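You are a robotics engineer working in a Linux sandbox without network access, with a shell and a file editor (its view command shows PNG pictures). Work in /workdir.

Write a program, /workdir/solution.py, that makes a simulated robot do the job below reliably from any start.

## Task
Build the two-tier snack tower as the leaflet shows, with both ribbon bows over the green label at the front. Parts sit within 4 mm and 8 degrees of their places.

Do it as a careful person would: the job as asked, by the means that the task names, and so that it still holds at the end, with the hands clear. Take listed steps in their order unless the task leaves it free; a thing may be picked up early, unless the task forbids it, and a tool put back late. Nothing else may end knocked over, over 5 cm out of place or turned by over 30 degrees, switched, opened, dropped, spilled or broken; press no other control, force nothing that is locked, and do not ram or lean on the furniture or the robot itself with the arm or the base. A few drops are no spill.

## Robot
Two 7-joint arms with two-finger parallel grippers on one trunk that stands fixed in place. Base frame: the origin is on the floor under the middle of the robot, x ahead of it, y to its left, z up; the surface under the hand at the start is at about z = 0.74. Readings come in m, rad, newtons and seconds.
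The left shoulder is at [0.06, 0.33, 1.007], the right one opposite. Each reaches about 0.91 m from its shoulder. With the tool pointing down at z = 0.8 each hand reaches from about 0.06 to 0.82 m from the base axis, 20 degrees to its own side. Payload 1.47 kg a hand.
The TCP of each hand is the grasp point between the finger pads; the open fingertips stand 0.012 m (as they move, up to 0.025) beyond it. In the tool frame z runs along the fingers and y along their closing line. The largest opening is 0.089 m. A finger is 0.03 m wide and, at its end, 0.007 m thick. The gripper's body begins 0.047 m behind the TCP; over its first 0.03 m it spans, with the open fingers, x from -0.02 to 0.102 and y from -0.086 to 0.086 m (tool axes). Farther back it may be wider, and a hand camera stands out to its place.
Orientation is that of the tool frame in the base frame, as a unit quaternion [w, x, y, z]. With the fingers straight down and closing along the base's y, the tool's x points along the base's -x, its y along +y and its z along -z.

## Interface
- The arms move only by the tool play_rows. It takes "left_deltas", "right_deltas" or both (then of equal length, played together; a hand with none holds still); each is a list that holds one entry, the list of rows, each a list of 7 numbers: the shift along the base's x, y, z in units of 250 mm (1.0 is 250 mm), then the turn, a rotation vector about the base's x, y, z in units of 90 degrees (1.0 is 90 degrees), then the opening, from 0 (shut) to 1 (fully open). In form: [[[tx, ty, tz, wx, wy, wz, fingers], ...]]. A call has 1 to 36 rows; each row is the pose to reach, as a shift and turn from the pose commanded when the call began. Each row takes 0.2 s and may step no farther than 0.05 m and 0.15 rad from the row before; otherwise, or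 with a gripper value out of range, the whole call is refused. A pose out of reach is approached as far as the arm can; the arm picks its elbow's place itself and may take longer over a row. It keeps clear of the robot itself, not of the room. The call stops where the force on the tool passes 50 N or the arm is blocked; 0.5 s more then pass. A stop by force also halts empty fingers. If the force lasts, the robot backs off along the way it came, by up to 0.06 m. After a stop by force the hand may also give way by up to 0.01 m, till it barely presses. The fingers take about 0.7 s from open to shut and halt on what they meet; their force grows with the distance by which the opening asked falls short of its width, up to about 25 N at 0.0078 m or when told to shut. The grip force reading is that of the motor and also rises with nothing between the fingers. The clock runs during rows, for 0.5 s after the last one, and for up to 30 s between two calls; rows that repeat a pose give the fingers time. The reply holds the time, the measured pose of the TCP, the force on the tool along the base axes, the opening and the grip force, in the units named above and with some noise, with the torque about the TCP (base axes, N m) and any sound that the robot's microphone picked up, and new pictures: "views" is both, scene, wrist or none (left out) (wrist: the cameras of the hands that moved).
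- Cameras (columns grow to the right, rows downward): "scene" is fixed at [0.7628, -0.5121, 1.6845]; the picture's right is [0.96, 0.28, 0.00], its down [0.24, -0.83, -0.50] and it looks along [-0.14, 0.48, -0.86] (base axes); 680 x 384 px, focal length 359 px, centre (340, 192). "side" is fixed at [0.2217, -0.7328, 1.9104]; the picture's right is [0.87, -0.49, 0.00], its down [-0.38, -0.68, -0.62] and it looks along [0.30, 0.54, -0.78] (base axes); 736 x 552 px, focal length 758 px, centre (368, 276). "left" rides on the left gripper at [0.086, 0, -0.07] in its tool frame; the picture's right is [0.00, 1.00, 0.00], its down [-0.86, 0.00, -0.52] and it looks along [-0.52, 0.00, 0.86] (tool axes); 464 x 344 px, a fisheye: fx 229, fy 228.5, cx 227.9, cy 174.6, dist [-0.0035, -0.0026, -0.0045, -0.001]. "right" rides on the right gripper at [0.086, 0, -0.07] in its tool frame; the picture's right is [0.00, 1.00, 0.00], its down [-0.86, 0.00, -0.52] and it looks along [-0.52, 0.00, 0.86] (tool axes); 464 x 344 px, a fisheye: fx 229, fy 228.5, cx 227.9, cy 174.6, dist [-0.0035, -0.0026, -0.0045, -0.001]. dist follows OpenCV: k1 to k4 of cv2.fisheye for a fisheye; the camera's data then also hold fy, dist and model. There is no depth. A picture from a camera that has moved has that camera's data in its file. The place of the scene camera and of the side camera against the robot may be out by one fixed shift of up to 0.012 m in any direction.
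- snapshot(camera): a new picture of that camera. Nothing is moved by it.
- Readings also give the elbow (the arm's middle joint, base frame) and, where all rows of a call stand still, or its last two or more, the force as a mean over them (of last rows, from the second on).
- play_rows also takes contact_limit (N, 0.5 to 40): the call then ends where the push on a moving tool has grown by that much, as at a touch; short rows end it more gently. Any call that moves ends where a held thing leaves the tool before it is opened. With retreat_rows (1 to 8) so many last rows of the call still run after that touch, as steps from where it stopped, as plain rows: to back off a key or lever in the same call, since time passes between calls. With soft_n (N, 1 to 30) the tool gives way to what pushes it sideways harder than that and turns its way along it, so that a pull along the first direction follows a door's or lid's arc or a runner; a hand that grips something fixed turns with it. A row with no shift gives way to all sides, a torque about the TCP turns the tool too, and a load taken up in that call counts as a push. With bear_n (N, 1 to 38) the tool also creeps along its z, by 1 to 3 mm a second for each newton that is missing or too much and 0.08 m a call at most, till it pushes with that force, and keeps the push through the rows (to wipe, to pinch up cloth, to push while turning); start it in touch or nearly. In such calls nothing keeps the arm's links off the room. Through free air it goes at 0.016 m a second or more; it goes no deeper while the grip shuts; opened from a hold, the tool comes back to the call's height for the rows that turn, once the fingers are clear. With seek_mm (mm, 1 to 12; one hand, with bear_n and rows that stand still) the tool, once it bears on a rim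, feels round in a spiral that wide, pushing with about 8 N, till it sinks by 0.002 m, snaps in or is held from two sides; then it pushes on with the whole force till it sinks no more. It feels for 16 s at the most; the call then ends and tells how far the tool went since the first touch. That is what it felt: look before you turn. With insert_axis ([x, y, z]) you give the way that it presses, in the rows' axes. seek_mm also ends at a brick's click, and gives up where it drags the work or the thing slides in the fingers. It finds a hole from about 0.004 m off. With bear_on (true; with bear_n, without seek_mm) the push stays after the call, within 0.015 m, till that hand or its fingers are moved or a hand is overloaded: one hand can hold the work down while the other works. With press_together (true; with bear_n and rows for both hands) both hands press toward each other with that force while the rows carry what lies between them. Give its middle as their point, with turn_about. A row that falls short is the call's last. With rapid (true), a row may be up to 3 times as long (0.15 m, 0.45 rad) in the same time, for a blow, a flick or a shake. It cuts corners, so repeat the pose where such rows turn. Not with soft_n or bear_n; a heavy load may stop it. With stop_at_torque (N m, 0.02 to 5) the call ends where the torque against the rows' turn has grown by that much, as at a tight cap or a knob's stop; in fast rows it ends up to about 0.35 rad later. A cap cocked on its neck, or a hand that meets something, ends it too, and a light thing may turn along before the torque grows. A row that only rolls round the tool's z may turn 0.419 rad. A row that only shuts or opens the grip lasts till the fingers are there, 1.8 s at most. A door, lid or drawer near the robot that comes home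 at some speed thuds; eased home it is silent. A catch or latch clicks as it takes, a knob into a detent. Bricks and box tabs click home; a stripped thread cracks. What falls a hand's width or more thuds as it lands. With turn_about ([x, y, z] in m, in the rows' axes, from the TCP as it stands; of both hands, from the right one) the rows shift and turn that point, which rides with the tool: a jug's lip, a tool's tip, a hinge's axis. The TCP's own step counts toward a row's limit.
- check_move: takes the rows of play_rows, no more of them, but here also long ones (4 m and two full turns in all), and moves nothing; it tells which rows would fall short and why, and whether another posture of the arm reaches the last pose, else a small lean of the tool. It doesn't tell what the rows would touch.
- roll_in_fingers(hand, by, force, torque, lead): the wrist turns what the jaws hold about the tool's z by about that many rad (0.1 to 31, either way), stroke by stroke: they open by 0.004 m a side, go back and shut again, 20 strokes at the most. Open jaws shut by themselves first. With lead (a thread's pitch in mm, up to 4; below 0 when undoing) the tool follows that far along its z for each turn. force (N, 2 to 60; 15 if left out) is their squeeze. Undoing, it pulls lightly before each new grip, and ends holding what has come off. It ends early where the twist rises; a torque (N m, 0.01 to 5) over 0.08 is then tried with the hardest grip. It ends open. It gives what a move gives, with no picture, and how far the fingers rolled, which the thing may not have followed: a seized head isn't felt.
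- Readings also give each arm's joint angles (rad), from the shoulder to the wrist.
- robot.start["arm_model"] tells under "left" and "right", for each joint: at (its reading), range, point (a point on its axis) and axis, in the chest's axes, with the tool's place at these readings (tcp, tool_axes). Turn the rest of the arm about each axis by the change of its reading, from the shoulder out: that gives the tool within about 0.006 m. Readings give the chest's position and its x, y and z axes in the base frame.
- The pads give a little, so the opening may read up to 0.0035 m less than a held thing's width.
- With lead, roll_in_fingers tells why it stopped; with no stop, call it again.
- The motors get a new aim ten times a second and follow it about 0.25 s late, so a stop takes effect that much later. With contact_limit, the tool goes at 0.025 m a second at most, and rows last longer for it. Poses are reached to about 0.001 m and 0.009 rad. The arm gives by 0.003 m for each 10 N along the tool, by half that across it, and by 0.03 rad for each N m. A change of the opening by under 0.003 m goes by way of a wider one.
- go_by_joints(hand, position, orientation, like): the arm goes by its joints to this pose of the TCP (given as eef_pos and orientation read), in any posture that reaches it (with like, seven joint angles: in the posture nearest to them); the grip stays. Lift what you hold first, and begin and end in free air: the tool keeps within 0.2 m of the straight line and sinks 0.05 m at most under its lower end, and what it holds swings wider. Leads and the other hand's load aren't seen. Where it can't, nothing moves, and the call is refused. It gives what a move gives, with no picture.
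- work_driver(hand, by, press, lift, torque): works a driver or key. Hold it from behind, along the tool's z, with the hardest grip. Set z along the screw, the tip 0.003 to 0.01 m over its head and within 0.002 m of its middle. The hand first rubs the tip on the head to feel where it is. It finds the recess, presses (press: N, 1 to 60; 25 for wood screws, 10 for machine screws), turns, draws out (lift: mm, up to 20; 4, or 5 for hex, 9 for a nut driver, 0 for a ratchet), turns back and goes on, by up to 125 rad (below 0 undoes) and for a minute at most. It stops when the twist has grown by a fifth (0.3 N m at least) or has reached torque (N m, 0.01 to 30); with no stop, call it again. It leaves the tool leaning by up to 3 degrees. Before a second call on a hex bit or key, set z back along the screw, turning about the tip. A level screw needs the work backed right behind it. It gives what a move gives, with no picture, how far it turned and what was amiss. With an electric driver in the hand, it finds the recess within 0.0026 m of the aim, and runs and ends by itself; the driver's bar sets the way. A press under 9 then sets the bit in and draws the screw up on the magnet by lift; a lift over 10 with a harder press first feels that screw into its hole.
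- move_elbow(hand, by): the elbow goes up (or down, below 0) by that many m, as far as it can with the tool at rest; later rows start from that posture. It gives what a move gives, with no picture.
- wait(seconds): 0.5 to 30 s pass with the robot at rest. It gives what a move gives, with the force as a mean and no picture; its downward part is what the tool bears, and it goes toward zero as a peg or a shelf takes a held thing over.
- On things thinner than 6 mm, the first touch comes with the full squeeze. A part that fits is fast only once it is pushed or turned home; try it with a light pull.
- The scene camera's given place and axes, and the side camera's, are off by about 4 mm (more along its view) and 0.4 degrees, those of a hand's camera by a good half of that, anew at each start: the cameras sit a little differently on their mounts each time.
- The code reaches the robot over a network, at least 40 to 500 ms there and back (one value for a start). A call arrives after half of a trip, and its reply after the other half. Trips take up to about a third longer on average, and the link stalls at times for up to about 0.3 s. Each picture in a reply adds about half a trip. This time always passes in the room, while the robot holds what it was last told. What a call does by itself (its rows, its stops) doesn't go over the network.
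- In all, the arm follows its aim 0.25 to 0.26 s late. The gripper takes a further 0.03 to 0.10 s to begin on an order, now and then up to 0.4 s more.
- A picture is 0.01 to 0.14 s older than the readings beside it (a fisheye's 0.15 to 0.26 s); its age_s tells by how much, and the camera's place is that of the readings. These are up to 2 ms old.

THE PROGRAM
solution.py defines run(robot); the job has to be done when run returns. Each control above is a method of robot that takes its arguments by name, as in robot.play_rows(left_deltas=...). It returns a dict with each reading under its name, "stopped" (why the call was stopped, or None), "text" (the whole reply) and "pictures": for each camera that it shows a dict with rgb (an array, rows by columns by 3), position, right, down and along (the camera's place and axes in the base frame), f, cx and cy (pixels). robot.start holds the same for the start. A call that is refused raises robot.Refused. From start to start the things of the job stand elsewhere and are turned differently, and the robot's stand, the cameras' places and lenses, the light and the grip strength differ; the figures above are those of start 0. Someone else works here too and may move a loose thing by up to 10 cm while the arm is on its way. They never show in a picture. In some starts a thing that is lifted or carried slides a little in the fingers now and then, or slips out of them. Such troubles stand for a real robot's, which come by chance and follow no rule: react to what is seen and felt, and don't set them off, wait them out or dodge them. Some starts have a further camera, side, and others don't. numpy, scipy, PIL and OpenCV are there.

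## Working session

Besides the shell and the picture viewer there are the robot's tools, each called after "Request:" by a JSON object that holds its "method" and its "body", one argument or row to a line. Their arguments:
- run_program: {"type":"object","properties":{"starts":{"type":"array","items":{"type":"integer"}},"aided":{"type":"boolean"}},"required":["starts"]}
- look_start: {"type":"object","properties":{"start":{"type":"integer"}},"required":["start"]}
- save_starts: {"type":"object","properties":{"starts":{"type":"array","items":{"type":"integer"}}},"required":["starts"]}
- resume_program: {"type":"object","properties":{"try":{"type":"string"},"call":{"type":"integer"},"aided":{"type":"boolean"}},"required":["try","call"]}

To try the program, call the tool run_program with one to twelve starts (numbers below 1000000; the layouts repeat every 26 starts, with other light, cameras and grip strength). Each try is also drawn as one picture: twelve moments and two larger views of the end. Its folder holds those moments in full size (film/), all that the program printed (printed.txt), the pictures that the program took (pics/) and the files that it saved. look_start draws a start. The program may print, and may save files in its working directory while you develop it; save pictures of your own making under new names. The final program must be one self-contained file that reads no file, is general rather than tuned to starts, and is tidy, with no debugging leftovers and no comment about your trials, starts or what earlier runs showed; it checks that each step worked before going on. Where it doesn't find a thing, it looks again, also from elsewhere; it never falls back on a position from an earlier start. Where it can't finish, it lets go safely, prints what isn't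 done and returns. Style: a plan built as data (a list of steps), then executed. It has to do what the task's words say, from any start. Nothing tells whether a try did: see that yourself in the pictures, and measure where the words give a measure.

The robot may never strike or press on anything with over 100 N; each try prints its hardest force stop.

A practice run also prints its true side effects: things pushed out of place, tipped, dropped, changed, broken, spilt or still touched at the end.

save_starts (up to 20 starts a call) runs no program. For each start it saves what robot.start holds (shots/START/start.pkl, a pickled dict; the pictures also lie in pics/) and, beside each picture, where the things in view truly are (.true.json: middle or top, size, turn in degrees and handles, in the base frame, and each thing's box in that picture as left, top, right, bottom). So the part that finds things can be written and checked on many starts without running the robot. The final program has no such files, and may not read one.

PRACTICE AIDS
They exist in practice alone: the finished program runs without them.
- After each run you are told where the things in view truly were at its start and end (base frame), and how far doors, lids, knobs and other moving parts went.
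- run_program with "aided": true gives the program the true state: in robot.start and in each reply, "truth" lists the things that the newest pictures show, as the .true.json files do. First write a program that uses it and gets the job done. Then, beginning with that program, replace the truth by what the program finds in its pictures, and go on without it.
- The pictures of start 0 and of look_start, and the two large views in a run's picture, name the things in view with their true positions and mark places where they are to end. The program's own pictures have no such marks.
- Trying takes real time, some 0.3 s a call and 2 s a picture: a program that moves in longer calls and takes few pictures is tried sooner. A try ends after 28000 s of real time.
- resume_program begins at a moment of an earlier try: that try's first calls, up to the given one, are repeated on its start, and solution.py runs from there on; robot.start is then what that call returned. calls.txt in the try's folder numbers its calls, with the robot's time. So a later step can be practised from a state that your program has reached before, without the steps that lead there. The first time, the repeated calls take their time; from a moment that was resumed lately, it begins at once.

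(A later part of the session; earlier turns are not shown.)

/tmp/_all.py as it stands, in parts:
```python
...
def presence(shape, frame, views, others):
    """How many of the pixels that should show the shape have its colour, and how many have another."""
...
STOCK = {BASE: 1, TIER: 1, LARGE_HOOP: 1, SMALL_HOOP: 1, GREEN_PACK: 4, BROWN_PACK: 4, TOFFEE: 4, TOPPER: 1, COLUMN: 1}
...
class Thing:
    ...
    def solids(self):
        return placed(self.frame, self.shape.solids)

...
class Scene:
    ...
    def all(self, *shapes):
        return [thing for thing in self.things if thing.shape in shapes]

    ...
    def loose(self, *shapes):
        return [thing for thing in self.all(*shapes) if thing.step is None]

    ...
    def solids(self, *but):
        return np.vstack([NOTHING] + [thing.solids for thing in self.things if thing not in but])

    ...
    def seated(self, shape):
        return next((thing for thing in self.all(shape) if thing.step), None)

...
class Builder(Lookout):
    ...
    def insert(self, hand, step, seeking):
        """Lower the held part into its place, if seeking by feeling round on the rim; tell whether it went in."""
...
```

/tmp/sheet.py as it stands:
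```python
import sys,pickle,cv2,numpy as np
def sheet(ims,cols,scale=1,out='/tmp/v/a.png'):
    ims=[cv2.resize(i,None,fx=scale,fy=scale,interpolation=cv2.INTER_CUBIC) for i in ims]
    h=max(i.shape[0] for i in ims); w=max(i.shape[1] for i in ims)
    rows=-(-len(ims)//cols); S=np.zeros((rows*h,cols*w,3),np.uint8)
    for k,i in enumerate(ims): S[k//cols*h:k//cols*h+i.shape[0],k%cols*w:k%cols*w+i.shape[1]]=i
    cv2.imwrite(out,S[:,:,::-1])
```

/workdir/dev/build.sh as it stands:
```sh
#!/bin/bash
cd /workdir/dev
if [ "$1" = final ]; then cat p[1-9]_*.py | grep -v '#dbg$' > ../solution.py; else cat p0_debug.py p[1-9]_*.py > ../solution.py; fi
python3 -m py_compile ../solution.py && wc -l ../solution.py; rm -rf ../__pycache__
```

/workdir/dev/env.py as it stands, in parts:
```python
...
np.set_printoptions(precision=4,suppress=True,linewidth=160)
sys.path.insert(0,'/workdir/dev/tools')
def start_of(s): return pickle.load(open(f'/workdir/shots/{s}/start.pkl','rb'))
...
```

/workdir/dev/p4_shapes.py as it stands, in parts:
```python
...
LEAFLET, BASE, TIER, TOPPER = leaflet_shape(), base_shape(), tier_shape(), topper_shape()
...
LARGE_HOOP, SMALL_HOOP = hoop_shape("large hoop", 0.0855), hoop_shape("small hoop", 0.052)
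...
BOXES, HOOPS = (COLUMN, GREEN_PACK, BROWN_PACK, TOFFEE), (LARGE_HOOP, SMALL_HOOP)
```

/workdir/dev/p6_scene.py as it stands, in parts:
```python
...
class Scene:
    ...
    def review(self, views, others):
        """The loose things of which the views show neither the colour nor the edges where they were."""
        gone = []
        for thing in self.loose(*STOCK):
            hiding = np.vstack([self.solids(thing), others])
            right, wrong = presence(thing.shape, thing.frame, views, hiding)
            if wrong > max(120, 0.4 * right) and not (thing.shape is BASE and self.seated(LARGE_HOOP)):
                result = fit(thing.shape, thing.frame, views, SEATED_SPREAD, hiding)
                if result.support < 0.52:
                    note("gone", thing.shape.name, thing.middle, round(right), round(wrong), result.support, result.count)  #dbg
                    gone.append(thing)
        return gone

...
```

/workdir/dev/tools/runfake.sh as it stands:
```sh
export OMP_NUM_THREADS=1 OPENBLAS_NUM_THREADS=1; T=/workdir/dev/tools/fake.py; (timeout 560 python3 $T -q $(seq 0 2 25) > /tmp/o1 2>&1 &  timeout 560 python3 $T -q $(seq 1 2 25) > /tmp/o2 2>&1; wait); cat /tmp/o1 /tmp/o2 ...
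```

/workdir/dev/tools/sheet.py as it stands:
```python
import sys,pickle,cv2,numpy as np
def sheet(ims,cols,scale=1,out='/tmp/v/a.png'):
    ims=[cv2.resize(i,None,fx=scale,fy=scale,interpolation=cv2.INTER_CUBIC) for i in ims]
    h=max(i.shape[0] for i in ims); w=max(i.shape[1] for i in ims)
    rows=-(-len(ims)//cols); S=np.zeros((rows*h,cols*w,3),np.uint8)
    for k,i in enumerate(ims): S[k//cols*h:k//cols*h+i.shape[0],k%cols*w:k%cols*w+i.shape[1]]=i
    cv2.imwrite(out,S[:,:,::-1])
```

```bash
cd /workdir/dev; python3 - <<'E'
import sys; sys.path.insert(0,'tools'); from ed import *
sub('p6','''        """The loose things of which the views show neither the colour nor the edges where they were."""
        gone = []
        for thing in self.loose(*STOCK):
            hiding = np.vstack([self.solids(thing), others])
            right, wrong = presence(thing.shape, thing.frame, views, hiding)
            if wrong > max(120, 0.4 * right) and not (thing.shape is BASE and self.seated(LARGE_HOOP)):
''','''        """The loose things and seated snacks of which the views show neither colour nor edges where they were."""
        gone = []
        for thing in [thing for thing in self.all(*STOCK) if not thing.step or thing.shape in BOXES[1:]]:
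            hiding = np.vstack([self.solids(thing), others])
            right, wrong = presence(thing.shape, thing.frame, views, hiding)
            allowed = max(450, 3 * right) if thing.step else max(120, 0.4 * right)
            if wrong > allowed and not (thing.shape is BASE and self.seated(LARGE_HOOP)):
''')
E
grep -n "BOXES" p4_shapes.py; sed -i 's/\.786/.785/' tools/fake.py; ./build.sh; bash tools/runfake.sh | paste - - | cut -c1-200
```

```text
196:BOXES, HOOPS = (COLUMN, GREEN_PACK, BROWN_PACK, TOFFEE), (LARGE_HOOP, SMALL_HOOP)
2229 ../solution.py
== 0: left 0 picks 18 x0 cpu 10 clock 415	== 2: left 0 picks 18 x0 cpu 10 clock 427
== 4: left 0 picks 26 x1 cpu 20 clock 624	== 6: left 0 picks 20 x0 cpu 14 clock 477
== 8: left 0 picks 23 x0 cpu 20 clock 558	== 10: left 0 picks 21 x1 cpu 16 clock 502
== 12: left 0 picks 19 x0 cpu 14 clock 418	== 14: left 0 picks 20 x0 cpu 13 clock 467
== 16: left 0 picks 20 x0 cpu 14 clock 464	== 18: left 0 picks 22 x0 cpu 16 clock 525
== 20: left 0 picks 18 x0 cpu 11 clock 414	== 22: left 0 picks 21 x0 cpu 13 clock 500
== 24: left 0 picks 23 x0 cpu 18 clock 558	== 1: left 0 picks 18 x0 cpu 11 clock 402
== 3: left 0 picks 25 x0 cpu 18 clock 614	== 5: left 0 picks 20 x0 cpu 10 clock 466
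== 7: left 0 picks 19 x0 cpu 12 clock 433	== 9: left 0 picks 22 x0 cpu 15 clock 513
== 11: left 0 picks 21 x0 cpu 13 clock 477	== 13: left 0 picks 23 x1 cpu 16 clock 552
== 15: left 0 picks 20 x0 cpu 15 clock 460	== 17: left 0 picks 20 x0 cpu 19 clock 467
== 19: left 0 picks 23 x0 cpu 17 clock 547	== 21: left 0 picks 20 x0 cpu 12 clock 459
== 23: left 0 picks 19 x0 cpu 10 clock 442	== 25: left 0 picks 23 x0 cpu 13 clock 535
```

```bash
cd /workdir/dev; cat p8_planner.py
```

```text
# ---------------------------------------------------------------- choosing grips and routes

CRUISE = 0.868
RELEASE_GAP = 0.004


@dataclass(eq=False)
class Grip:
    """The tool's pose in a part's frame, the part's width there and the room left beside it.

    A skew grip takes a standing pack a little askew, and may hold it by its corners.
    """
    frame: np.ndarray
    width: float
    cost: float = 0.0
    gap: float = 0.007
    skew: bool = False

    @property
    def opening(self):
        return self.width + 2 * self.gap


def jaws(point, yaw, tilt, beyond):
    """A tool that closes along y turned by yaw, leans by tilt, and has its fingertips so far beyond the point."""
    return pose(point) @ turn(Z, yaw) @ turn(Y, -tilt) @ shift(z=0.0244 - beyond) @ POINTING_DOWN


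def cornered(point, yaw, tilt):
    """A tool like that of `jaws`, with the lowest part of its fingertips at the point."""
    return jaws(point, yaw, tilt, 0) @ shift(FINGER_HALF * min(tilt / 30, 1))


def box_grips(shape):
    thick, wide, tall = shape.size
    out = []
    for yaw in range(0, 360, 90):
        width, depth = (thick, wide) if yaw % 180 else (wide, thick)
        for tilt in range(-90, 91, 15):
            sine, cosine = math.sin(math.radians(tilt)), math.cos(math.radians(tilt))
            overshoot = 0.010 * abs(sine) + FINGER_HALF * cosine - depth / 2 + 0.0035
            aside = math.copysign(max(overshoot, 0), -tilt) if abs(tilt) > 30 else 0
            for down, extra in ((0.011 + 0.008 * abs(sine), 0), (0.036, 0.6))[:1 + (abs(tilt) > 30)]:
                frame = jaws(apply(turn(Z, yaw), (aside, 0, tall - down)), yaw, tilt, 0.010)
                for end in (pose(), shift(z=tall) @ turn(X, 180)):
                    out += [Grip(end @ frame, width, extra), Grip(end @ frame, width, extra + 1, 0.004)]
                    for skew in (-45, -35, -20, -10, 10, 20, 35, 45) if 40 < abs(tilt) < 65 else ():
                        span = np.abs(turn(Z, skew)[0, :2]) @ (width, depth)
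                        out.append(Grip(end @ turn(Z, skew) @ frame, width, extra + 2 + abs(skew) / 4, 0.0045 + abs(span - width) / 2, True))
    return out


def hoop_grips(shape):
    bow = (-shape.size[0] / 2 - 0.0155, 0, 0.007)
    return [Grip(jaws(bow, 0, tilt, 0.0034), 0.058, abs(tilt - 15) / 15, 0.008) for tilt in (15, 25)]


def topper_grips():
    across = [Grip(jaws((0, 0, 0.040), yaw, tilt, 0.016), 0.051) for yaw in (0, 180) for tilt in (0, 15, 30, -15)]
    neck = [Grip(jaws((0, 0, 0.019), -90, tilt, 0.012), 0.014, 4, 0.009) for tilt in (0, -15, -30, 15)]
    lying = [Grip(inv(rest) @ turn(Z, side) @ cornered((-0.019, 0, 0.0035), yaw, tilt), 0.051, 2)
             for rest, side in zip(TOPPER.rests[1:], (180, 0)) for yaw, tilt in itertools.product((0, 180), (0, 30, 45, 57))]
    return across + neck + lying


GRIPS = {shape: box_grips(shape) for shape in BOXES} | {shape: hoop_grips(shape) for shape in HOOPS} | {
    BASE: [Grip(jaws(pocket(0.0375, side, BASE_TOP)[:3, 3], side + yaw, tilt, 0.012), 0.033, gap=0.006)
           for side in range(0, 360, 90) for yaw in (90, -90) for tilt in (0,)],
    TIER: [Grip(jaws((0, 0, POST_TOP - 0.020), yaw, tilt, 0.012), 0.026, gap=0.010)
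           for yaw in range(0, 360, 15) for tilt in (0, 15, 30)],
    TOPPER: topper_grips(),
}


@dataclass
class Route:
    """A straight-line path of the tool, with the posture at its first stop."""
    hand: Hand
    stops: list
    joints: np.ndarray
    cost: float


@dataclass
class Pick:
    """The way to take up a thing. Without a grip, the route is that of a fingertip that drags it."""
    thing: Thing
    route: Route
    grip: Grip = None
    lift: Route = None


def slant(tools):
    """The angle in degrees between the fingers and straight down."""
    return np.degrees(np.arccos(np.clip(-tools[..., 2, 2], -1, 1)))


def lowest(solids):
    return (solids[:, 2] - extent(solids, Z[None, None])[:, 0]).min()


def highest(solids):
    return (solids[:, 2] + extent(solids, Z[None, None])[:, 0]).max()


class Planner:
    """Finds grips, and paths on which the arm reaches and touches nothing."""

    def __init__(self, scene, hands):
        self.scene, self.hands = scene, hands

    def obstacles(self, hand, *but):
        return np.vstack([self.scene.room(), POLE, self.scene.solids(*but)] + [other.parked for other in self.hands if other is not hand])

    def rate(self, hand, tools, gripper, obstacles, near=None):
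        """Postures and costs of tool poses; the cost is infinite where a pose is out of reach or too tight."""
        joints, cost = hand.arm.solve(tools, near)
        for target in hand.shunned:
            cost += 4 * (np.abs((tools - target)[:, :3] * [1, 1, 1, 3]).max((1, 2)) < 0.3)
        chosen = np.isfinite(cost)
        if chosen.any():
            links = hand.arm.forward(joints[chosen])[1]
            gaps = np.min([clearance(placed(tools[chosen], gripper), obstacles),
                           clearance(placed(tools[chosen], HOUSING), obstacles) - 0.004,
                           clearance(links, obstacles) - 0.008], 0)
            cost[chosen] += np.where(gaps > 0.001, np.clip(1 - gaps / 0.012, 0, 1) ** 2 * 2, np.inf)
        return joints, cost

    def trace(self, hand, stops, gripper, obstacles, near=None):
        """The route through the stops, or None."""
        tools = np.array([stops[0], *line(stops, 0.015)])
        if near is None:
            (near,), _ = hand.arm.solve(tools[len(tools) // 2])
        joints, cost = self.rate(hand, tools, gripper, obstacles, near)
        if not np.isfinite(cost).all() or np.abs(np.diff(joints[:, 3:], axis=0)).max() > 0.6:
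            return None
        return Route(hand, list(stops), joints[0], float(cost.max()))

    def raised(self, hand, tool, solids, height):
        """Poses that have the solids above a height: straight up, then drawn ever nearer to the shoulder."""
        rise = max(0.01, height - lowest(placed(tool, [*solids, *HOUSING]))) * Z
        inward = unit((hand.arm.shoulder - tool[:3, 3]) * [1, 1, 0])
        return [pose(rise + pull * inward) @ tool for pull in (0, 0.025, 0.06)]

    def headroom(self, point, *but):
        """The height that is safely above the things round a point."""
        near = [thing for thing in self.scene.all(*STOCK) if thing not in but and np.linalg.norm((thing.middle - point)[:2]) < 0.13]
        return max([CRUISE] + [highest(thing.solids) + 0.012 for thing in near])

    def approach(self, hand, thing, grip, but=()):
        """The route from above to the grip."""
        tool = thing.frame @ grip.frame
        near, open_fingers = tool @ shift(z=-0.035), fingers(grip.opening, grip.width)
        for hover in self.raised(hand, near, open_fingers, self.headroom(thing.middle) + 0.005):
            route = self.trace(hand, [hover, near, tool], open_fingers, self.obstacles(hand, thing, *but))
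            if route:
                return route
        return None

    def lift(self, hand, thing, grip, near, but=()):
        """The route that takes a gripped thing up, clear of the others."""
        tool, load = thing.frame @ grip.frame, placed(inv(grip.frame), thing.shape.solids)
        free = shift(z=0.034 if thing.shape is TOPPER else 0.012) @ tool
        obstacles = self.obstacles(hand, thing, *but)
        if thing.shape is BASE:
            return self.trace(hand, [tool, free], fingers(grip.width), obstacles, near)
        for top in self.raised(hand, free, load, self.headroom(thing.middle, thing)):
            route = self.trace(hand, [tool, free, top], fingers(grip.width), obstacles, near)
            if route and clearance(placed(np.array(line([free, top], 0.01)), load), obstacles).min() > -0.002:
                return route
        return None

    def options(self, thing, but=()):
        """Costs, hands and grips with which the thing can be held where it is, the cheapest first."""
        standing = abs(thing.frame[2, 2]) > 0.98
        grips = [grip for grip in GRIPS[thing.shape] if slant(thing.frame @ grip.frame) < 65 and (standing or not grip.skew)]
        out = []
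        for width, gap in {(grip.width, grip.gap) for grip in grips}:
            group = [grip for grip in grips if (grip.width, grip.gap) == (width, gap)]
            tools = thing.frame @ np.array([grip.frame for grip in group])
            for hand in self.hands:
                costs = self.rate(hand, tools, fingers(group[0].opening, width), self.obstacles(hand, thing, *but))[1]
                out += [(cost + grip.cost + (angle / 40) ** 2, hand, grip)
                        for cost, grip, angle in zip(costs, group, slant(tools)) if np.isfinite(cost)]
        return sorted(out, key=lambda option: option[0])

    def pick(self, hand, thing, grip, but=()):
        route = self.approach(hand, thing, grip, but)
        lift = route and self.lift(hand, thing, grip, route.joints, but)
        return lift and Pick(thing, route, grip, lift)

    def delivery(self, hand, shape, held, width, goal, drop, but=(), steepest=36):
        """The route that lowers a held thing straight into a goal, with room to let go and leave."""
        tool, load = goal @ inv(held), placed(held, shape.solids)
        if slant(tool) > steepest:
            return None
        height = max(self.headroom(goal[:3, 3], *but), lowest(placed(goal, shape.solids)) + drop + 0.012)
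        above, obstacles = self.raised(hand, tool, load, height)[0], self.obstacles(hand, *but)
        route = self.trace(hand, [above, tool], fingers(width), obstacles)
        opened = fingers(width + 2 * RELEASE_GAP, width)
        if not route or not self.trace(hand, [tool, tool @ shift(z=-0.035)], opened, obstacles, route.joints):
            return None
        loose = self.scene.solids(*but, *[thing for thing in self.scene.things if thing.step or thing.shape is BASE])
        if clearance(placed(np.array(line([above, tool], 0.02)), load), loose).min() < 0.001:
            return None
        route.cost += (slant(tool) / 14) ** 2
        return route

    def installing(self, hand, held, width, step, but=()):
        """The best route to a step's place, and the symmetry of the part that it uses; or None."""
        goal = self.scene.place(step)
        routes = [(self.delivery(hand, step.shape, held @ symmetry, width, goal, step.depth, but), symmetry)
                  for symmetry in step.shape.symmetries]
        return min((pair for pair in routes if pair[0]), key=lambda pair: pair[0].cost, default=None)

    def spots(self, hand, shape, but=()):
        """The handiest free and level places on the table, and their costs."""
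        grid = np.array([(x, y, 0) for x in np.arange(-0.29, 0.13, 0.035) for y in np.arange(-0.42, 0.56, 0.035)])
        points = apply(self.scene.mat, grid)
        points[:, 2] = self.scene.ground(points)
        footprint = 0.03 if shape in BOXES else shape.radius
        frames = np.array([pose(point) for point in points])
        rooms = clearance(placed(frames, [drum(footprint, 0.004, 0.1)]), self.scene.solids(*but), 0.08)
        handy = np.array([0.42, 0.1 * hand.arm.shoulder[1]])
        costs = 4 * np.linalg.norm(points[:, :2] - handy, axis=1) + 25 * (0.08 - rooms)
        costs[(rooms < 0.02) | (np.abs(self.scene.inside_mat(points)) < footprint + 0.005)] = np.inf
        best = np.argsort(costs)[:min(45, np.isfinite(costs).sum())]
        return frames[best], costs[best]

    def staging(self, hand, shape, held, width, rest, accept, but=()):
        """The route that sets a held thing down on a free spot in a resting pose that is accepted; or None."""
        spots, costs = self.spots(hand, shape, but)
        if slant(rest @ inv(held)) > 65 or not len(spots):
            return None
        goals = (spots[:, None] @ spun(pose(), range(0, 360, 20)) @ rest).reshape(-1, 4, 4)
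        opened = fingers(width + 2 * RELEASE_GAP, width)
        costs = costs.repeat(18) + self.rate(hand, goals @ inv(held), opened, self.obstacles(hand, *but))[1]
        for index in np.argsort(costs)[:min(30, np.isfinite(costs).sum())]:
            route = self.delivery(hand, shape, held, width, goals[index], 0, but, 65)
            if route and accept(Thing(shape, goals[index])):
                return route
        return None

    def direct(self, things, step, but=()):
        """The cheapest pick from which a step's place can be reached without letting go; or None."""
        away = (*but, *things) if len(things) == 1 else but
        ways = functools.cache(lambda hand, grip: self.installing(hand, inv(grip.frame), grip.width, step, away))
        best, least = None, np.inf
        options = [(cost, thing, hand, grip) for thing in things for cost, hand, grip in self.options(thing, but)]
        for cost, thing, hand, grip in sorted(options, key=lambda option: option[0]):
            if cost < least and ways(hand, grip) and cost + ways(hand, grip)[0].cost < least:
                pick = self.pick(hand, thing, grip, but)
                if pick:
                    best, least = pick, cost + ways(hand, grip)[0].cost
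        return best

    def straight(self, things, step, but=()):
        """A direct pick for a step, or else for its makeshift; or None."""
        return self.direct(things, step, but) or (step.makeshift and self.direct(things, step.makeshift, but))

    def setting_down(self, hand, shape, held, width, step, but=(), may_lie=True):
        """The route to the most useful rest for a held thing: fit for the step, else upright, else lying."""
        def serves(thing):
            return self.straight([thing], step, but)

        upright = [shift(z=-lowest(np.array(shape.solids))) @ end for end in shape.symmetries[::4]]
        lying = [rest @ symmetry for rest in shape.rests[1:] for symmetry in shape.symmetries[:4] if may_lie]
        wishes = [(rest, serves) for rest in (lying if shape is TOPPER else upright) if step and step.shape is shape]
        wishes += [(rest, self.options) for rest in upright + lying]
        routes = (self.staging(hand, shape, held, width, rest, accept, but) for rest, accept in wishes)
        return next(filter(None, routes), None)

    def indirect(self, things, step, but=()):
        """The cheapest pick after which the thing can be stood on a free spot, or else laid there; or None."""
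        options = [(cost + (min(slant(symmetry @ grip.frame) for symmetry in thing.shape.symmetries) / 40) ** 2, thing, hand, grip)
                   for thing in things for cost, hand, grip in self.options(thing, but)]
        options.sort(key=lambda option: option[0])
        for may_lie, (_, thing, hand, grip) in itertools.product((False, True), options[:30]):
            pick = self.pick(hand, thing, grip, but)
            if pick and self.setting_down(hand, thing.shape, inv(grip.frame), grip.width, step, (*but, thing), may_lie):
                return pick
        return None

    def slides(self, thing, but=()):
        """The moves along the table for which a thing has room, those that end in the easiest grip first."""
        others = np.vstack([self.scene.room()[1:], self.scene.solids(thing, *but)])
        found = []
        for length, angle in itertools.product((0.04, 0.07, 0.1), range(0, 360, 30)):
            move = length * turn(Z, angle)[:3, 0]
            gaps = clearance(placed(np.array([pose(part * move + 0.007 * Z) for part in np.linspace(0, 1, 9)]), thing.solids), others)
            edge = self.scene.inside_mat(thing.middle + move)
            if gaps.min() >= min(0.005, gaps[0] - 0.001) and abs(edge) > 0.015 and self.scene.on_table(thing.middle + 1.5 * move):
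                options = self.options(Thing(thing.shape, pose(move) @ thing.frame), (thing, *but))
                nearer = -min(np.linalg.norm(thing.middle + move - hand.arm.shoulder) for hand in self.hands)
                found.append((options[len(options) // 4][0] if options else 100 - 100 * nearer, move))
        return [move for _, move in sorted(found, key=lambda pair: pair[0])]

    def drag(self, thing, but=()):
        """The way to press a fingertip on a lying thing and draw it to a better place; or None."""
        top = highest(thing.solids)
        if thing.shape not in BOXES or abs(thing.frame[2, 2]) > 0.2:
            return None
        hand = min(self.hands, key=lambda hand: np.linalg.norm(hand.arm.shoulder - thing.middle))
        obstacles, shut = self.obstacles(hand, thing, *but), fingers(0)
        changes = list(itertools.product((0, -0.2, 0.2, -0.36, 0.36), (0, -20, 20, -40, 40), (0, 15, 30, 45, 57)))
        tools = np.array([cornered(np.r_[(thing.middle + along * thing.shape.size[2] * thing.frame[:3, 2])[:2], top],
                                   hand.bearing(thing.middle) + spin, tilt) for along, spin, tilt in changes])
        costs = self.rate(hand, tools, shut, obstacles)[1] + np.abs(changes) @ [4, 0.01, 0.02]
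        for move in self.slides(thing, but)[:8]:
            totals = costs + self.rate(hand, pose(move) @ tools, shut, obstacles)[1]
            for tool in tools[np.argsort(totals)[:min(5, np.isfinite(totals).sum())]]:
                near = shift(z=0.012) @ tool
                for hover in self.raised(hand, near, shut, self.headroom(thing.middle) + 0.005):
                    if route := self.trace(hand, [hover, near, tool, pose(move) @ tool], shut, obstacles):
                        return Pick(thing, route)
        return None

    def base_goal(self):
        """Where the base should stand: label to the front, and shifted a little if that helps the work."""
        base = self.scene.one(BASE)
        here = base.frame[:3, 3]
        points = here + level(np.vstack([(0, 0), circle(0.022, 12), circle(0.044, 24)]), 0)
        rooms = clearance(placed(np.array([pose(point) for point in points]), BASE.solids), self.scene.solids(base))
        strain = np.max([np.linalg.norm((points - hand.arm.shoulder)[:, :2], axis=1) for hand in self.hands], 0)
        costs = (np.maximum(strain - 0.66, 0) + 2 * np.maximum(0.075 - self.scene.inside_mat(points), 0)
                 + 0.2 * np.linalg.norm(points - here, axis=1) + np.maximum(0.025 - rooms, 0))
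        costs[1:] += np.where(rooms[1:] < 0.012, np.inf, 0)
        if abs(heading(base.frame)) < 12 and costs[0] - costs.min() < 0.045:
            return base.frame
        return pose(points[costs.argmin()])

    def base_move(self, goal):
        """A pick of the base, and the stops of the tool that carry it toward its goal."""
        base = self.scene.one(BASE)
        for part in (1, 1 / 2, 1 / 3):
            frames = between(base.frame, goal, np.linspace(0, part, 9))
            found = []
            for _, hand, grip in self.options(base):
                stops = [shift(z=0.012) @ frame @ grip.frame for frame in frames]
                route = self.trace(hand, stops, fingers(grip.opening), self.obstacles(hand, base))
                pick = route and self.pick(hand, base, grip)
                if pick and np.abs(pick.route.joints - route.joints)[3:].max() < 0.8:
                    found.append((route.cost, pick, stops))
            if found:
                return min(found, key=lambda option: option[0])[1:]
        raise Trouble("no grip on the base was found")

    def shifting(self, things, step, but=()):
        """A way to bring one of some things to another place, by carrying or else by dragging it; or None."""
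        things = [thing for thing in things if thing.shape in BOXES or thing.shape is TOPPER]
        return self.indirect(things, step, but) or next(filter(None, (self.drag(thing, but) for thing in things)), None)

    def next_pick(self, step):
        """What to take up next for a step: its part, or else a pack that is in the way; or None."""
        wanted, packs = self.scene.loose(step.shape), self.scene.loose(*BOXES)
        base = self.scene.one(BASE).middle
        strays = [thing for thing in packs if np.linalg.norm((thing.middle - base)[:2]) < 0.11]
        if pick := self.indirect(strays, step) or self.straight(wanted, step) or self.shifting(wanted, step):
            return pick
        points = np.array([thing.middle for thing in wanted] + [base])
        packs.sort(key=lambda thing: np.linalg.norm(points - thing.middle, axis=1).min())
        for count in (1, 2, 3):
            for blockers in itertools.combinations([thing for thing in packs if thing not in wanted][:4], count):
                if self.straight(wanted, step, blockers) or self.shifting(wanted, step, blockers):
                    if pick := self.shifting(blockers, None):
                        return pick
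        return None
```

Request:
{"method": "run_program", "body": {
  "starts": [27,32,37,41,48,49,50,83]
}}

```text
start 27: the program ran to its end; ended at 718 s after 434 calls; force stops 0; side effects: none; picture: runs/019_start27/film.png
truly, at the start (base frame, m): tower base middle [0.663, 0.056, 0.765], turned 178.0 degrees; pandan wafer pack middle [0.8, 0.368, 0.786], turned 56.0 degrees; chocolate wafer pack middle [0.681, 0.351, 0.795], turned 39.0 degrees; pandan wafer pack middle [0.482, 0.516, 0.786], turned -61.0 degrees; chocolate wafer pack middle [0.576, 0.414, 0.795], turned -31.0 degrees; pandan wafer pack middle [0.457, 0.411, 0.795], turned 116.0 degrees; chocolate wafer pack middle [0.617, 0.2, 0.795], turned 15.0 degrees; pandan wafer pack middle [0.739, 0.359, 0.795], turned 27.0 degrees; chocolate wafer pack middle [0.719, 0.502, 0.786], turned -38.0 degrees; toffee bar middle [0.467, 0.359, 0.784], turned -130.0 degrees; toffee bar middle [0.505, 0.42, 0.784], turned -55.0 degrees; toffee bar middle [0.503, 0.117, 0.784], turned 22.0 degrees; toffee bar middle [0.478, 0.048, 0.784], turned -57.0 degrees; card column middle [0.498, -0.122, 0.796], turned 28.0 degrees; upper tier middle [0.69, -0.15, 0.799], turned -90.0 degrees; large ribbon hoop middle [0.581, -0.29, 0.762], turned -90.0 degrees
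truly, at the end (base frame, m): tower base middle [0.626, 0.034, 0.765], turned -90.0 degrees; pandan wafer pack middle [0.561, 0.034, 0.809], turned -90.0 degrees; chocolate wafer pack middle [0.673, 0.08, 0.809], turned -45.0 degrees; pandan wafer pack middle [0.626, -0.032, 0.809], turned 180.0 degrees; chocolate wafer pack middle [0.578, 0.081, 0.809], turned 45.0 degrees; pandan wafer pack middle [0.627, 0.1, 0.809], turned 0.0 degrees; chocolate wafer pack middle [0.672, -0.013, 0.809], turned -135.0 degrees; pandan wafer pack middle [0.692, 0.034, 0.809], turned -90.0 degrees; chocolate wafer pack middle [0.58, -0.012, 0.809], turned -45.0 degrees; toffee bar middle [0.626, 0.07, 0.9], turned 1.0 degrees; toffee bar middle [0.591, 0.033, 0.9], turned -89.0 degrees; toffee bar middle [0.627, -0.001, 0.9], turned 1.0 degrees; toffee bar middle [0.662, 0.035, 0.9], turned -89.0 degrees; upper tier middle [0.626, 0.034, 0.897], turned 91.0 degrees; large ribbon hoop middle [0.617, 0.035, 0.794], turned -90.0 degrees; small ribbon hoop middle [0.618, 0.034, 0.892], turned -90.0 degrees
Trouble, set the upper tier on the column: the upper tier slipped out of the fingers.
The tower is built.

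start 32: the program ran to its end; ended at 742 s after 439 calls; force stops 0; side effects: none; picture: runs/019_start32/film.png
truly, at the start (base frame, m): tower base middle [0.595, -0.06, 0.765], turned -90.0 degrees; pandan wafer pack middle [0.621, 0.284, 0.795], turned 163.0 degrees; chocolate wafer pack middle [0.614, 0.401, 0.786], turned 20.0 degrees; pandan wafer pack middle [0.562, 0.191, 0.795], turned 35.0 degrees; chocolate wafer pack middle [0.699, 0.2, 0.795], turned 151.0 degrees; pandan wafer pack middle [0.508, 0.442, 0.786], turned -40.0 degrees; chocolate wafer pack middle [0.463, 0.134, 0.795], turned -164.0 degrees; pandan wafer pack middle [0.881, 0.183, 0.786], turned -138.0 degrees; chocolate wafer pack middle [0.799, 0.342, 0.786], turned 4.0 degrees; toffee bar middle [0.737, 0.062, 0.784], turned -56.0 degrees; toffee bar middle [0.5, 0.348, 0.784], turned -98.0 degrees; toffee bar middle [0.727, 0.418, 0.748], turned 173.0 degrees; toffee bar middle [0.677, 0.139, 0.784], turned -157.0 degrees; card column middle [0.562, -0.209, 0.796], turned -40.0 degrees; upper tier middle [0.69, -0.25, 0.799], turned -90.0 degrees; large ribbon hoop middle [0.581, -0.39, 0.762], turned -90.0 degrees
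truly, at the end (base frame, m): tower base middle [0.595, -0.06, 0.765], turned -90.0 degrees; pandan wafer pack middle [0.595, 0.006, 0.809], turned -180.0 degrees; chocolate wafer pack middle [0.548, -0.107, 0.809], turned -45.0 degrees; pandan wafer pack middle [0.596, -0.126, 0.809], turned 0.0 degrees; chocolate wafer pack middle [0.641, -0.013, 0.809], turned 135.0 degrees; pandan wafer pack middle [0.66, -0.059, 0.809], turned 90.0 degrees; chocolate wafer pack middle [0.642, -0.106, 0.809], turned -134.0 degrees; pandan wafer pack middle [0.53, -0.059, 0.809], turned -90.0 degrees; chocolate wafer pack middle [0.549, -0.014, 0.809], turned -135.0 degrees; toffee bar middle [0.595, -0.095, 0.9], turned -1.0 degrees; toffee bar middle [0.632, -0.06, 0.9], turned 89.0 degrees; toffee bar middle [0.56, -0.059, 0.9], turned 89.0 degrees; toffee bar middle [0.597, -0.023, 0.9], turned 179.0 degrees; card column middle [0.596, -0.059, 0.81], turned 90.0 degrees; upper tier middle [0.596, -0.059, 0.897], turned 89.0 degrees; large ribbon hoop middle [0.586, -0.06, 0.794], turned -90.0 degrees
The tower is built.

start 37: the program ran to its end; ended at 867 s after 471 calls; force stops 0; side effects: none; picture: runs/019_start37/film.png
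truly, at the start (base frame, m): tower base middle [0.643, 0.041, 0.765], turned 179.0 degrees; pandan wafer pack middle [0.547, 0.536, 0.759], turned -106.0 degrees; chocolate wafer pack middle [0.489, 0.431, 0.795], turned 123.0 degrees; pandan wafer pack middle [0.76, 0.452, 0.795], turned 0.0 degrees; chocolate wafer pack middle [0.687, 0.542, 0.786], turned -95.0 degrees; pandan wafer pack middle [0.478, 0.181, 0.795], turned 143.0 degrees; chocolate wafer pack middle [0.633, 0.276, 0.795], turned -3.0 degrees; pandan wafer pack middle [0.67, 0.199, 0.795], turned 86.0 degrees; chocolate wafer pack middle [0.901, 0.321, 0.786], turned 149.0 degrees; toffee bar middle [0.595, 0.349, 0.784], turned 79.0 degrees; toffee bar middle [0.512, 0.296, 0.784], turned -91.0 degrees; toffee bar middle [0.651, 0.326, 0.784], turned 149.0 degrees; toffee bar middle [0.724, 0.231, 0.784], turned -163.0 degrees; card column middle [0.488, -0.153, 0.796], turned -13.0 degrees; upper tier middle [0.69, -0.15, 0.799], turned -90.0 degrees; large ribbon hoop middle [0.58, -0.29, 0.762], turned -90.0 degrees
truly, at the end (base frame, m): tower base middle [0.601, 0.032, 0.765], turned -90.0 degrees; pandan wafer pack middle [0.534, 0.032, 0.809], turned 90.0 degrees; chocolate wafer pack middle [0.554, -0.015, 0.809], turned 135.0 degrees; pandan wafer pack middle [0.601, 0.098, 0.809], turned 0.0 degrees; chocolate wafer pack middle [0.648, 0.078, 0.809], turned 135.0 degrees; pandan wafer pack middle [0.601, -0.034, 0.809], turned -180.0 degrees; chocolate wafer pack middle [0.648, -0.015, 0.809], turned 45.0 degrees; pandan wafer pack middle [0.667, 0.032, 0.809], turned -90.0 degrees; chocolate wafer pack middle [0.554, 0.08, 0.809], turned -135.0 degrees; toffee bar middle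 [0.565, 0.033, 0.9], turned -90.0 degrees; toffee bar middle [0.637, 0.033, 0.9], turned -90.0 degrees; toffee bar middle [0.602, 0.068, 0.9], turned 0.0 degrees; toffee bar middle [0.602, -0.004, 0.9], turned 0.0 degrees; card column middle [0.601, 0.031, 0.81], turned -180.0 degrees; upper tier middle [0.602, 0.032, 0.897], turned -90.0 degrees; large ribbon hoop middle [0.592, 0.032, 0.794], turned -90.0 degrees
Trouble, put a green pack at the front of the base: the green pack is not where it was.
The tower is built.

start 41: the program ran to its end; ended at 971 s after 459 calls; force stops 0; side effects: none; picture: runs/019_start41/film.png
truly, at the start (base frame, m): tower base middle [0.595, 0.14, 0.765], turned -90.0 degrees; pandan wafer pack middle [0.549, 0.394, 0.795], turned 163.0 degrees; chocolate wafer pack middle [0.737, 0.444, 0.795], turned 83.0 degrees; pandan wafer pack middle [0.505, 0.318, 0.795], turned -97.0 degrees; chocolate wafer pack middle [0.688, 0.292, 0.795], turned 162.0 degrees; pandan wafer pack middle [0.604, 0.654, 0.786], turned -130.0 degrees; chocolate wafer pack middle [0.513, 0.485, 0.795], turned -36.0 degrees; pandan wafer pack middle [0.466, 0.408, 0.795], turned 88.0 degrees; chocolate wafer pack middle [0.709, 0.353, 0.795], turned 52.0 degrees; toffee bar middle [0.463, 0.224, 0.784], turned -97.0 degrees; toffee bar middle [0.461, 0.624, 0.748], turned -169.0 degrees; toffee bar middle [0.822, 0.457, 0.775], turned 123.0 degrees; toffee bar middle [0.642, 0.441, 0.784], turned -106.0 degrees; card column middle [0.385, 0.046, 0.76], turned -113.0 degrees; upper tier middle [0.69, -0.05, 0.799], turned -90.0 degrees; large ribbon hoop middle [0.58, -0.19, 0.762], turned -90.0 degrees
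truly, at the end (base frame, m): tower base middle [0.593, 0.14, 0.765], turned -90.0 degrees; pandan wafer pack middle [0.593, 0.073, 0.809], turned -180.0 degrees; chocolate wafer pack middle [0.639, 0.093, 0.809], turned 45.0 degrees; pandan wafer pack middle [0.659, 0.14, 0.809], turned -90.0 degrees; chocolate wafer pack middle [0.639, 0.186, 0.809], turned 135.0 degrees; pandan wafer pack middle [0.593, 0.205, 0.809], turned -180.0 degrees; chocolate wafer pack middle [0.546, 0.092, 0.809], turned 135.0 degrees; pandan wafer pack middle [0.527, 0.14, 0.809], turned 90.0 degrees; chocolate wafer pack middle [0.546, 0.186, 0.809], turned 45.0 degrees; toffee bar middle [0.595, 0.103, 0.9], turned 1.0 degrees; toffee bar middle [0.557, 0.138, 0.9], turned -89.0 degrees; toffee bar middle [0.593, 0.176, 0.9], turned -179.0 degrees; toffee bar middle [0.629, 0.141, 0.9], turned -88.0 degrees; card column middle [0.593, 0.14, 0.81], turned -90.0 degrees; upper tier middle [0.594, 0.139, 0.897], turned -89.0 degrees; large ribbon hoop middle [0.583, 0.14, 0.794], turned -91.0 degrees
The tower is built.

start 48: the program ran to its end; ended at 937 s after 462 calls; force stops 0; side effects: none; picture: runs/019_start48/film.png
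truly, at the start (base frame, m): tower base middle [0.595, 0.04, 0.765], turned -90.0 degrees; pandan wafer pack middle [0.742, 0.502, 0.786], turned 105.0 degrees; chocolate wafer pack middle [0.518, 0.539, 0.751], turned 3.0 degrees; pandan wafer pack middle [0.595, 0.453, 0.795], turned -107.0 degrees; chocolate wafer pack middle [0.546, 0.313, 0.795], turned 73.0 degrees; pandan wafer pack middle [0.386, 0.147, 0.786], turned 178.0 degrees; chocolate wafer pack middle [0.672, 0.186, 0.795], turned -7.0 degrees; pandan wafer pack middle [0.841, 0.424, 0.786], turned -154.0 degrees; chocolate wafer pack middle [0.727, 0.185, 0.795], turned 8.0 degrees; toffee bar middle [0.623, 0.37, 0.784], turned -157.0 degrees; toffee bar middle [0.749, 0.351, 0.784], turned 101.0 degrees; toffee bar middle [0.586, 0.239, 0.784], turned -1.0 degrees; toffee bar middle [0.88, 0.329, 0.775], turned 170.0 degrees; card column middle [0.927, -0.26, 0.787], turned 151.0 degrees; upper tier middle [0.69, -0.15, 0.799], turned -90.0 degrees; large ribbon hoop middle [0.581, -0.29, 0.762], turned -90.0 degrees
truly, at the end (base frame, m): tower base middle [0.595, 0.04, 0.765], turned -90.0 degrees; pandan wafer pack middle [0.595, 0.106, 0.809], turned 180.0 degrees; chocolate wafer pack middle [0.548, 0.087, 0.809], turned -135.0 degrees; pandan wafer pack middle [0.661, 0.04, 0.809], turned -90.0 degrees; chocolate wafer pack middle [0.642, -0.007, 0.809], turned 45.0 degrees; pandan wafer pack middle [0.594, -0.026, 0.809], turned 0.0 degrees; chocolate wafer pack middle [0.642, 0.086, 0.809], turned -45.0 degrees; pandan wafer pack middle [0.529, 0.04, 0.809], turned -90.0 degrees; chocolate wafer pack middle [0.548, -0.007, 0.809], turned -45.0 degrees; toffee bar middle [0.631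, 0.04, 0.9], turned -89.0 degrees; toffee bar middle [0.595, 0.075, 0.9], turned 0.0 degrees; toffee bar middle [0.595, 0.004, 0.9], turned -180.0 degrees; toffee bar middle [0.559, 0.04, 0.9], turned -89.0 degrees; card column middle [0.595, 0.04, 0.81], turned 0.0 degrees; upper tier middle [0.595, 0.04, 0.897], turned -90.0 degrees; large ribbon hoop middle [0.586, 0.042, 0.794], turned -89.0 degrees
The tower is built.

start 49: the program ran to its end; ended at 754 s after 447 calls; force stops 0; side effects: none; picture: runs/019_start49/film.png
truly, at the start (base frame, m): tower base middle [0.565, 0.001, 0.765], turned -83.0 degrees; pandan wafer pack middle [0.819, 0.37, 0.795], turned -102.0 degrees; chocolate wafer pack middle [0.854, 0.251, 0.786], turned -84.0 degrees; pandan wafer pack middle [0.511, 0.274, 0.795], turned -80.0 degrees; chocolate wafer pack middle [0.737, 0.122, 0.795], turned -72.0 degrees; pandan wafer pack middle [0.941, 0.31, 0.786], turned -82.0 degrees; chocolate wafer pack middle [0.544, 0.178, 0.795], turned 97.0 degrees; pandan wafer pack middle [0.686, 0.437, 0.786], turned 22.0 degrees; chocolate wafer pack middle [0.65, 0.273, 0.795], turned -92.0 degrees; toffee bar middle [0.473, 0.449, 0.775], turned 168.0 degrees; toffee bar middle [0.568, 0.309, 0.784], turned 55.0 degrees; toffee bar middle [0.615, 0.365, 0.784], turned -25.0 degrees; toffee bar middle [0.649, 0.151, 0.784], turned 3.0 degrees; card column middle [0.626, -0.202, 0.796], turned -25.0 degrees; upper tier middle [0.74, -0.2, 0.799], turned -90.0 degrees; large ribbon hoop middle [0.631, -0.34, 0.762], turned -90.0 degrees
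truly, at the end (base frame, m): tower base middle [0.565, 0.001, 0.765], turned -83.0 degrees; pandan wafer pack middle [0.556, 0.067, 0.809], turned 7.0 degrees; chocolate wafer pack middle [0.514, 0.042, 0.809], turned -128.0 degrees; pandan wafer pack middle [0.631, 0.01, 0.809], turned -83.0 degrees; chocolate wafer pack middle [0.525, -0.052, 0.809], turned -38.0 degrees; pandan wafer pack middle [0.5, -0.008, 0.809], turned 97.0 degrees; chocolate wafer pack middle [0.618, -0.04, 0.809], turned -128.0 degrees; pandan wafer pack middle [0.574, -0.065, 0.809], turned -173.0 degrees; chocolate wafer pack middle [0.605, 0.052, 0.809], turned -38.0 degrees; toffee bar middle [0.53, -0.004, 0.9], turned 97.0 degrees; toffee bar middle [0.571, -0.035, 0.9], turned 8.0 degrees; toffee bar middle [0.602, 0.004, 0.9], turned -83.0 degrees; toffee bar middle [0.562, 0.037, 0.9], turned -173.0 degrees; card column middle [0.565, 0.001, 0.81], turned 97.0 degrees; upper tier middle [0.566, 0.001, 0.897], turned 97.0 degrees; large ribbon hoop middle [0.556, 0.0, 0.794], turned -83.0 degrees
Trouble, put a brown pack at the back left of the base: the brown pack slipped out of the fingers.
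The tower is built.

start 50: the program ran to its end; ended at 1007 s after 526 calls; force stops 0; side effects: none; picture: runs/019_start50/film.png
truly, at the start (base frame, m): tower base middle [0.698, -0.042, 0.765], turned -180.0 degrees; pandan wafer pack middle [0.638, 0.297, 0.795], turned 43.0 degrees; chocolate wafer pack middle [0.822, 0.351, 0.786], turned 121.0 degrees; pandan wafer pack middle [0.539, 0.056, 0.795], turned 142.0 degrees; chocolate wafer pack middle [0.657, 0.395, 0.786], turned 55.0 degrees; pandan wafer pack middle [0.743, 0.27, 0.795], turned -55.0 degrees; chocolate wafer pack middle [0.436, 0.162, 0.751], turned -81.0 degrees; pandan wafer pack middle [0.88, 0.277, 0.786], turned 24.0 degrees; chocolate wafer pack middle [0.574, 0.137, 0.795], turned 26.0 degrees; toffee bar middle [0.904, 0.199, 0.775], turned -6.0 degrees; toffee bar middle [0.759, 0.219, 0.784], turned -37.0 degrees; toffee bar middle [0.571, 0.195, 0.784], turned 143.0 degrees; toffee bar middle [0.442, -0.017, 0.756], turned 131.0 degrees; card column middle [0.569, -0.277, 0.796], turned 145.0 degrees; upper tier middle [0.74, -0.3, 0.799], turned -90.0 degrees; large ribbon hoop middle [0.631, -0.44, 0.762], turned -90.0 degrees
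truly, at the end (base frame, m): tower base middle [0.654, -0.042, 0.765], turned -90.0 degrees; pandan wafer pack middle [0.654, -0.107, 0.809], turned -180.0 degrees; chocolate wafer pack middle [0.608, -0.088, 0.809], turned -45.0 degrees; pandan wafer pack middle [0.72, -0.041, 0.809], turned 92.0 degrees; chocolate wafer pack middle [0.702, 0.005, 0.809], turned 135.0 degrees; pandan wafer pack middle [0.654, 0.024, 0.809], turned 0.0 degrees; chocolate wafer pack middle [0.608, 0.004, 0.809], turned -135.0 degrees; pandan wafer pack middle [0.589, -0.041, 0.809], turned -90.0 degrees; chocolate wafer pack middle [0.7, -0.088, 0.809], turned 45.0 degrees; toffee bar middle [0.654, -0.005, 0.9], turned -179.0 degrees; toffee bar middle [0.656, -0.078, 0.9], turned -179.0 degrees; toffee bar middle [0.691, -0.04, 0.9], turned 90.0 degrees; toffee bar middle [0.619, -0.043, 0.9], turned -89.0 degrees; card column middle [0.655, -0.042, 0.81], turned 1.0 degrees; upper tier middle [0.655, -0.041, 0.897], turned -89.0 degrees; large ribbon hoop middle [0.644, -0.04, 0.794], turned -91.0 degrees
The tower is built.

start 83: the program ran to its end; ended at 819 s after 472 calls; force stops 0; side effects: none; picture: runs/019_start83/film.png
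truly, at the start (base frame, m): tower base middle [0.475, 0.078, 0.765], turned 66.0 degrees; pandan wafer pack middle [0.836, 0.323, 0.751], turned -86.0 degrees; chocolate wafer pack middle [0.566, 0.539, 0.786], turned 89.0 degrees; pandan wafer pack middle [0.645, 0.407, 0.795], turned -50.0 degrees; chocolate wafer pack middle [0.617, 0.53, 0.786], turned -80.0 degrees; pandan wafer pack middle [0.647, 0.343, 0.795], turned 76.0 degrees; chocolate wafer pack middle [0.487, 0.277, 0.795], turned -96.0 degrees; pandan wafer pack middle [0.595, 0.396, 0.795], turned 107.0 degrees; chocolate wafer pack middle [0.799, 0.399, 0.786], turned 60.0 degrees; toffee bar middle [0.67, 0.188, 0.784], turned -34.0 degrees; toffee bar middle [0.667, 0.539, 0.775], turned -106.0 degrees; toffee bar middle [0.754, 0.117, 0.784], turned 119.0 degrees; toffee bar middle [0.493, 0.34, 0.784], turned -98.0 degrees; card column middle [0.468, -0.135, 0.796], turned 135.0 degrees; upper tier middle [0.69, -0.15, 0.799], turned -90.0 degrees; large ribbon hoop middle [0.581, -0.29, 0.762], turned -90.0 degrees
truly, at the end (base frame, m): tower base middle [0.519, 0.078, 0.765], turned -90.0 degrees; pandan wafer pack middle [0.453, 0.078, 0.809], turned -90.0 degrees; chocolate wafer pack middle [0.472, 0.125, 0.809], turned 45.0 degrees; pandan wafer pack middle [0.519, 0.011, 0.809], turned 180.0 degrees; chocolate wafer pack middle [0.472, 0.03, 0.809], turned -45.0 degrees; pandan wafer pack middle [0.518, 0.144, 0.809], turned -179.0 degrees; chocolate wafer pack middle [0.566, 0.124, 0.809], turned 135.0 degrees; pandan wafer pack middle [0.585, 0.078, 0.809], turned 90.0 degrees; chocolate wafer pack middle [0.566, 0.032, 0.809], turned 45.0 degrees; toffee bar middle [0.519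, 0.041, 0.9], turned -179.0 degrees; toffee bar middle [0.554, 0.079, 0.9], turned -89.0 degrees; toffee bar middle [0.483, 0.078, 0.9], turned 91.0 degrees; toffee bar middle [0.518, 0.113, 0.9], turned -179.0 degrees; card column middle [0.519, 0.078, 0.81], turned -89.0 degrees; upper tier middle [0.518, 0.078, 0.897], turned 91.0 degrees; large ribbon hoop middle [0.51, 0.077, 0.794], turned -90.0 degrees
Trouble, put a green pack at the back of the base: the green pack is not where it was.
Trouble, put a green pack at the front of the base: the green pack is not where it was.
The tower is built.
```

```bash
cd /workdir/dev; cat > tools/ends.py <<'E'
import sys; sys.path.insert(0,'/workdir/dev/tools')
from rec import *
ims=[]
for d in sorted(glob.glob(f'/workdir/runs/{sys.argv[1]}_*'))[int(sys.argv[2]) if len(sys.argv)>2 else 0:][:6]:
    pics=sorted([p for p in glob.glob(d+'/pics/*.png')],key=lambda p:int(os.path.basename(p).split('_')[0]))[-3:]
    for p in pics:
        im=cv2.imread(p)[:,:,::-1][0:260,92:372].copy(); im=cv2.resize(im,None,fx=1.15,fy=1.15,interpolation=cv2.INTER_CUBIC)
        cv2.putText(im,os.path.basename(d)[4:],(5,20),0,.6,(255,255,255),2); ims.append(im)
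sheet(ims,6 if len(ims)>9 else 3)
E
ls ../runs/019_start27/pics | tail -4; python3 tools/ends.py 019; grep -n "def sheet" -A8 env.py
```

```text
477_left.json
477_left.png
479_left.json
479_left.png
```

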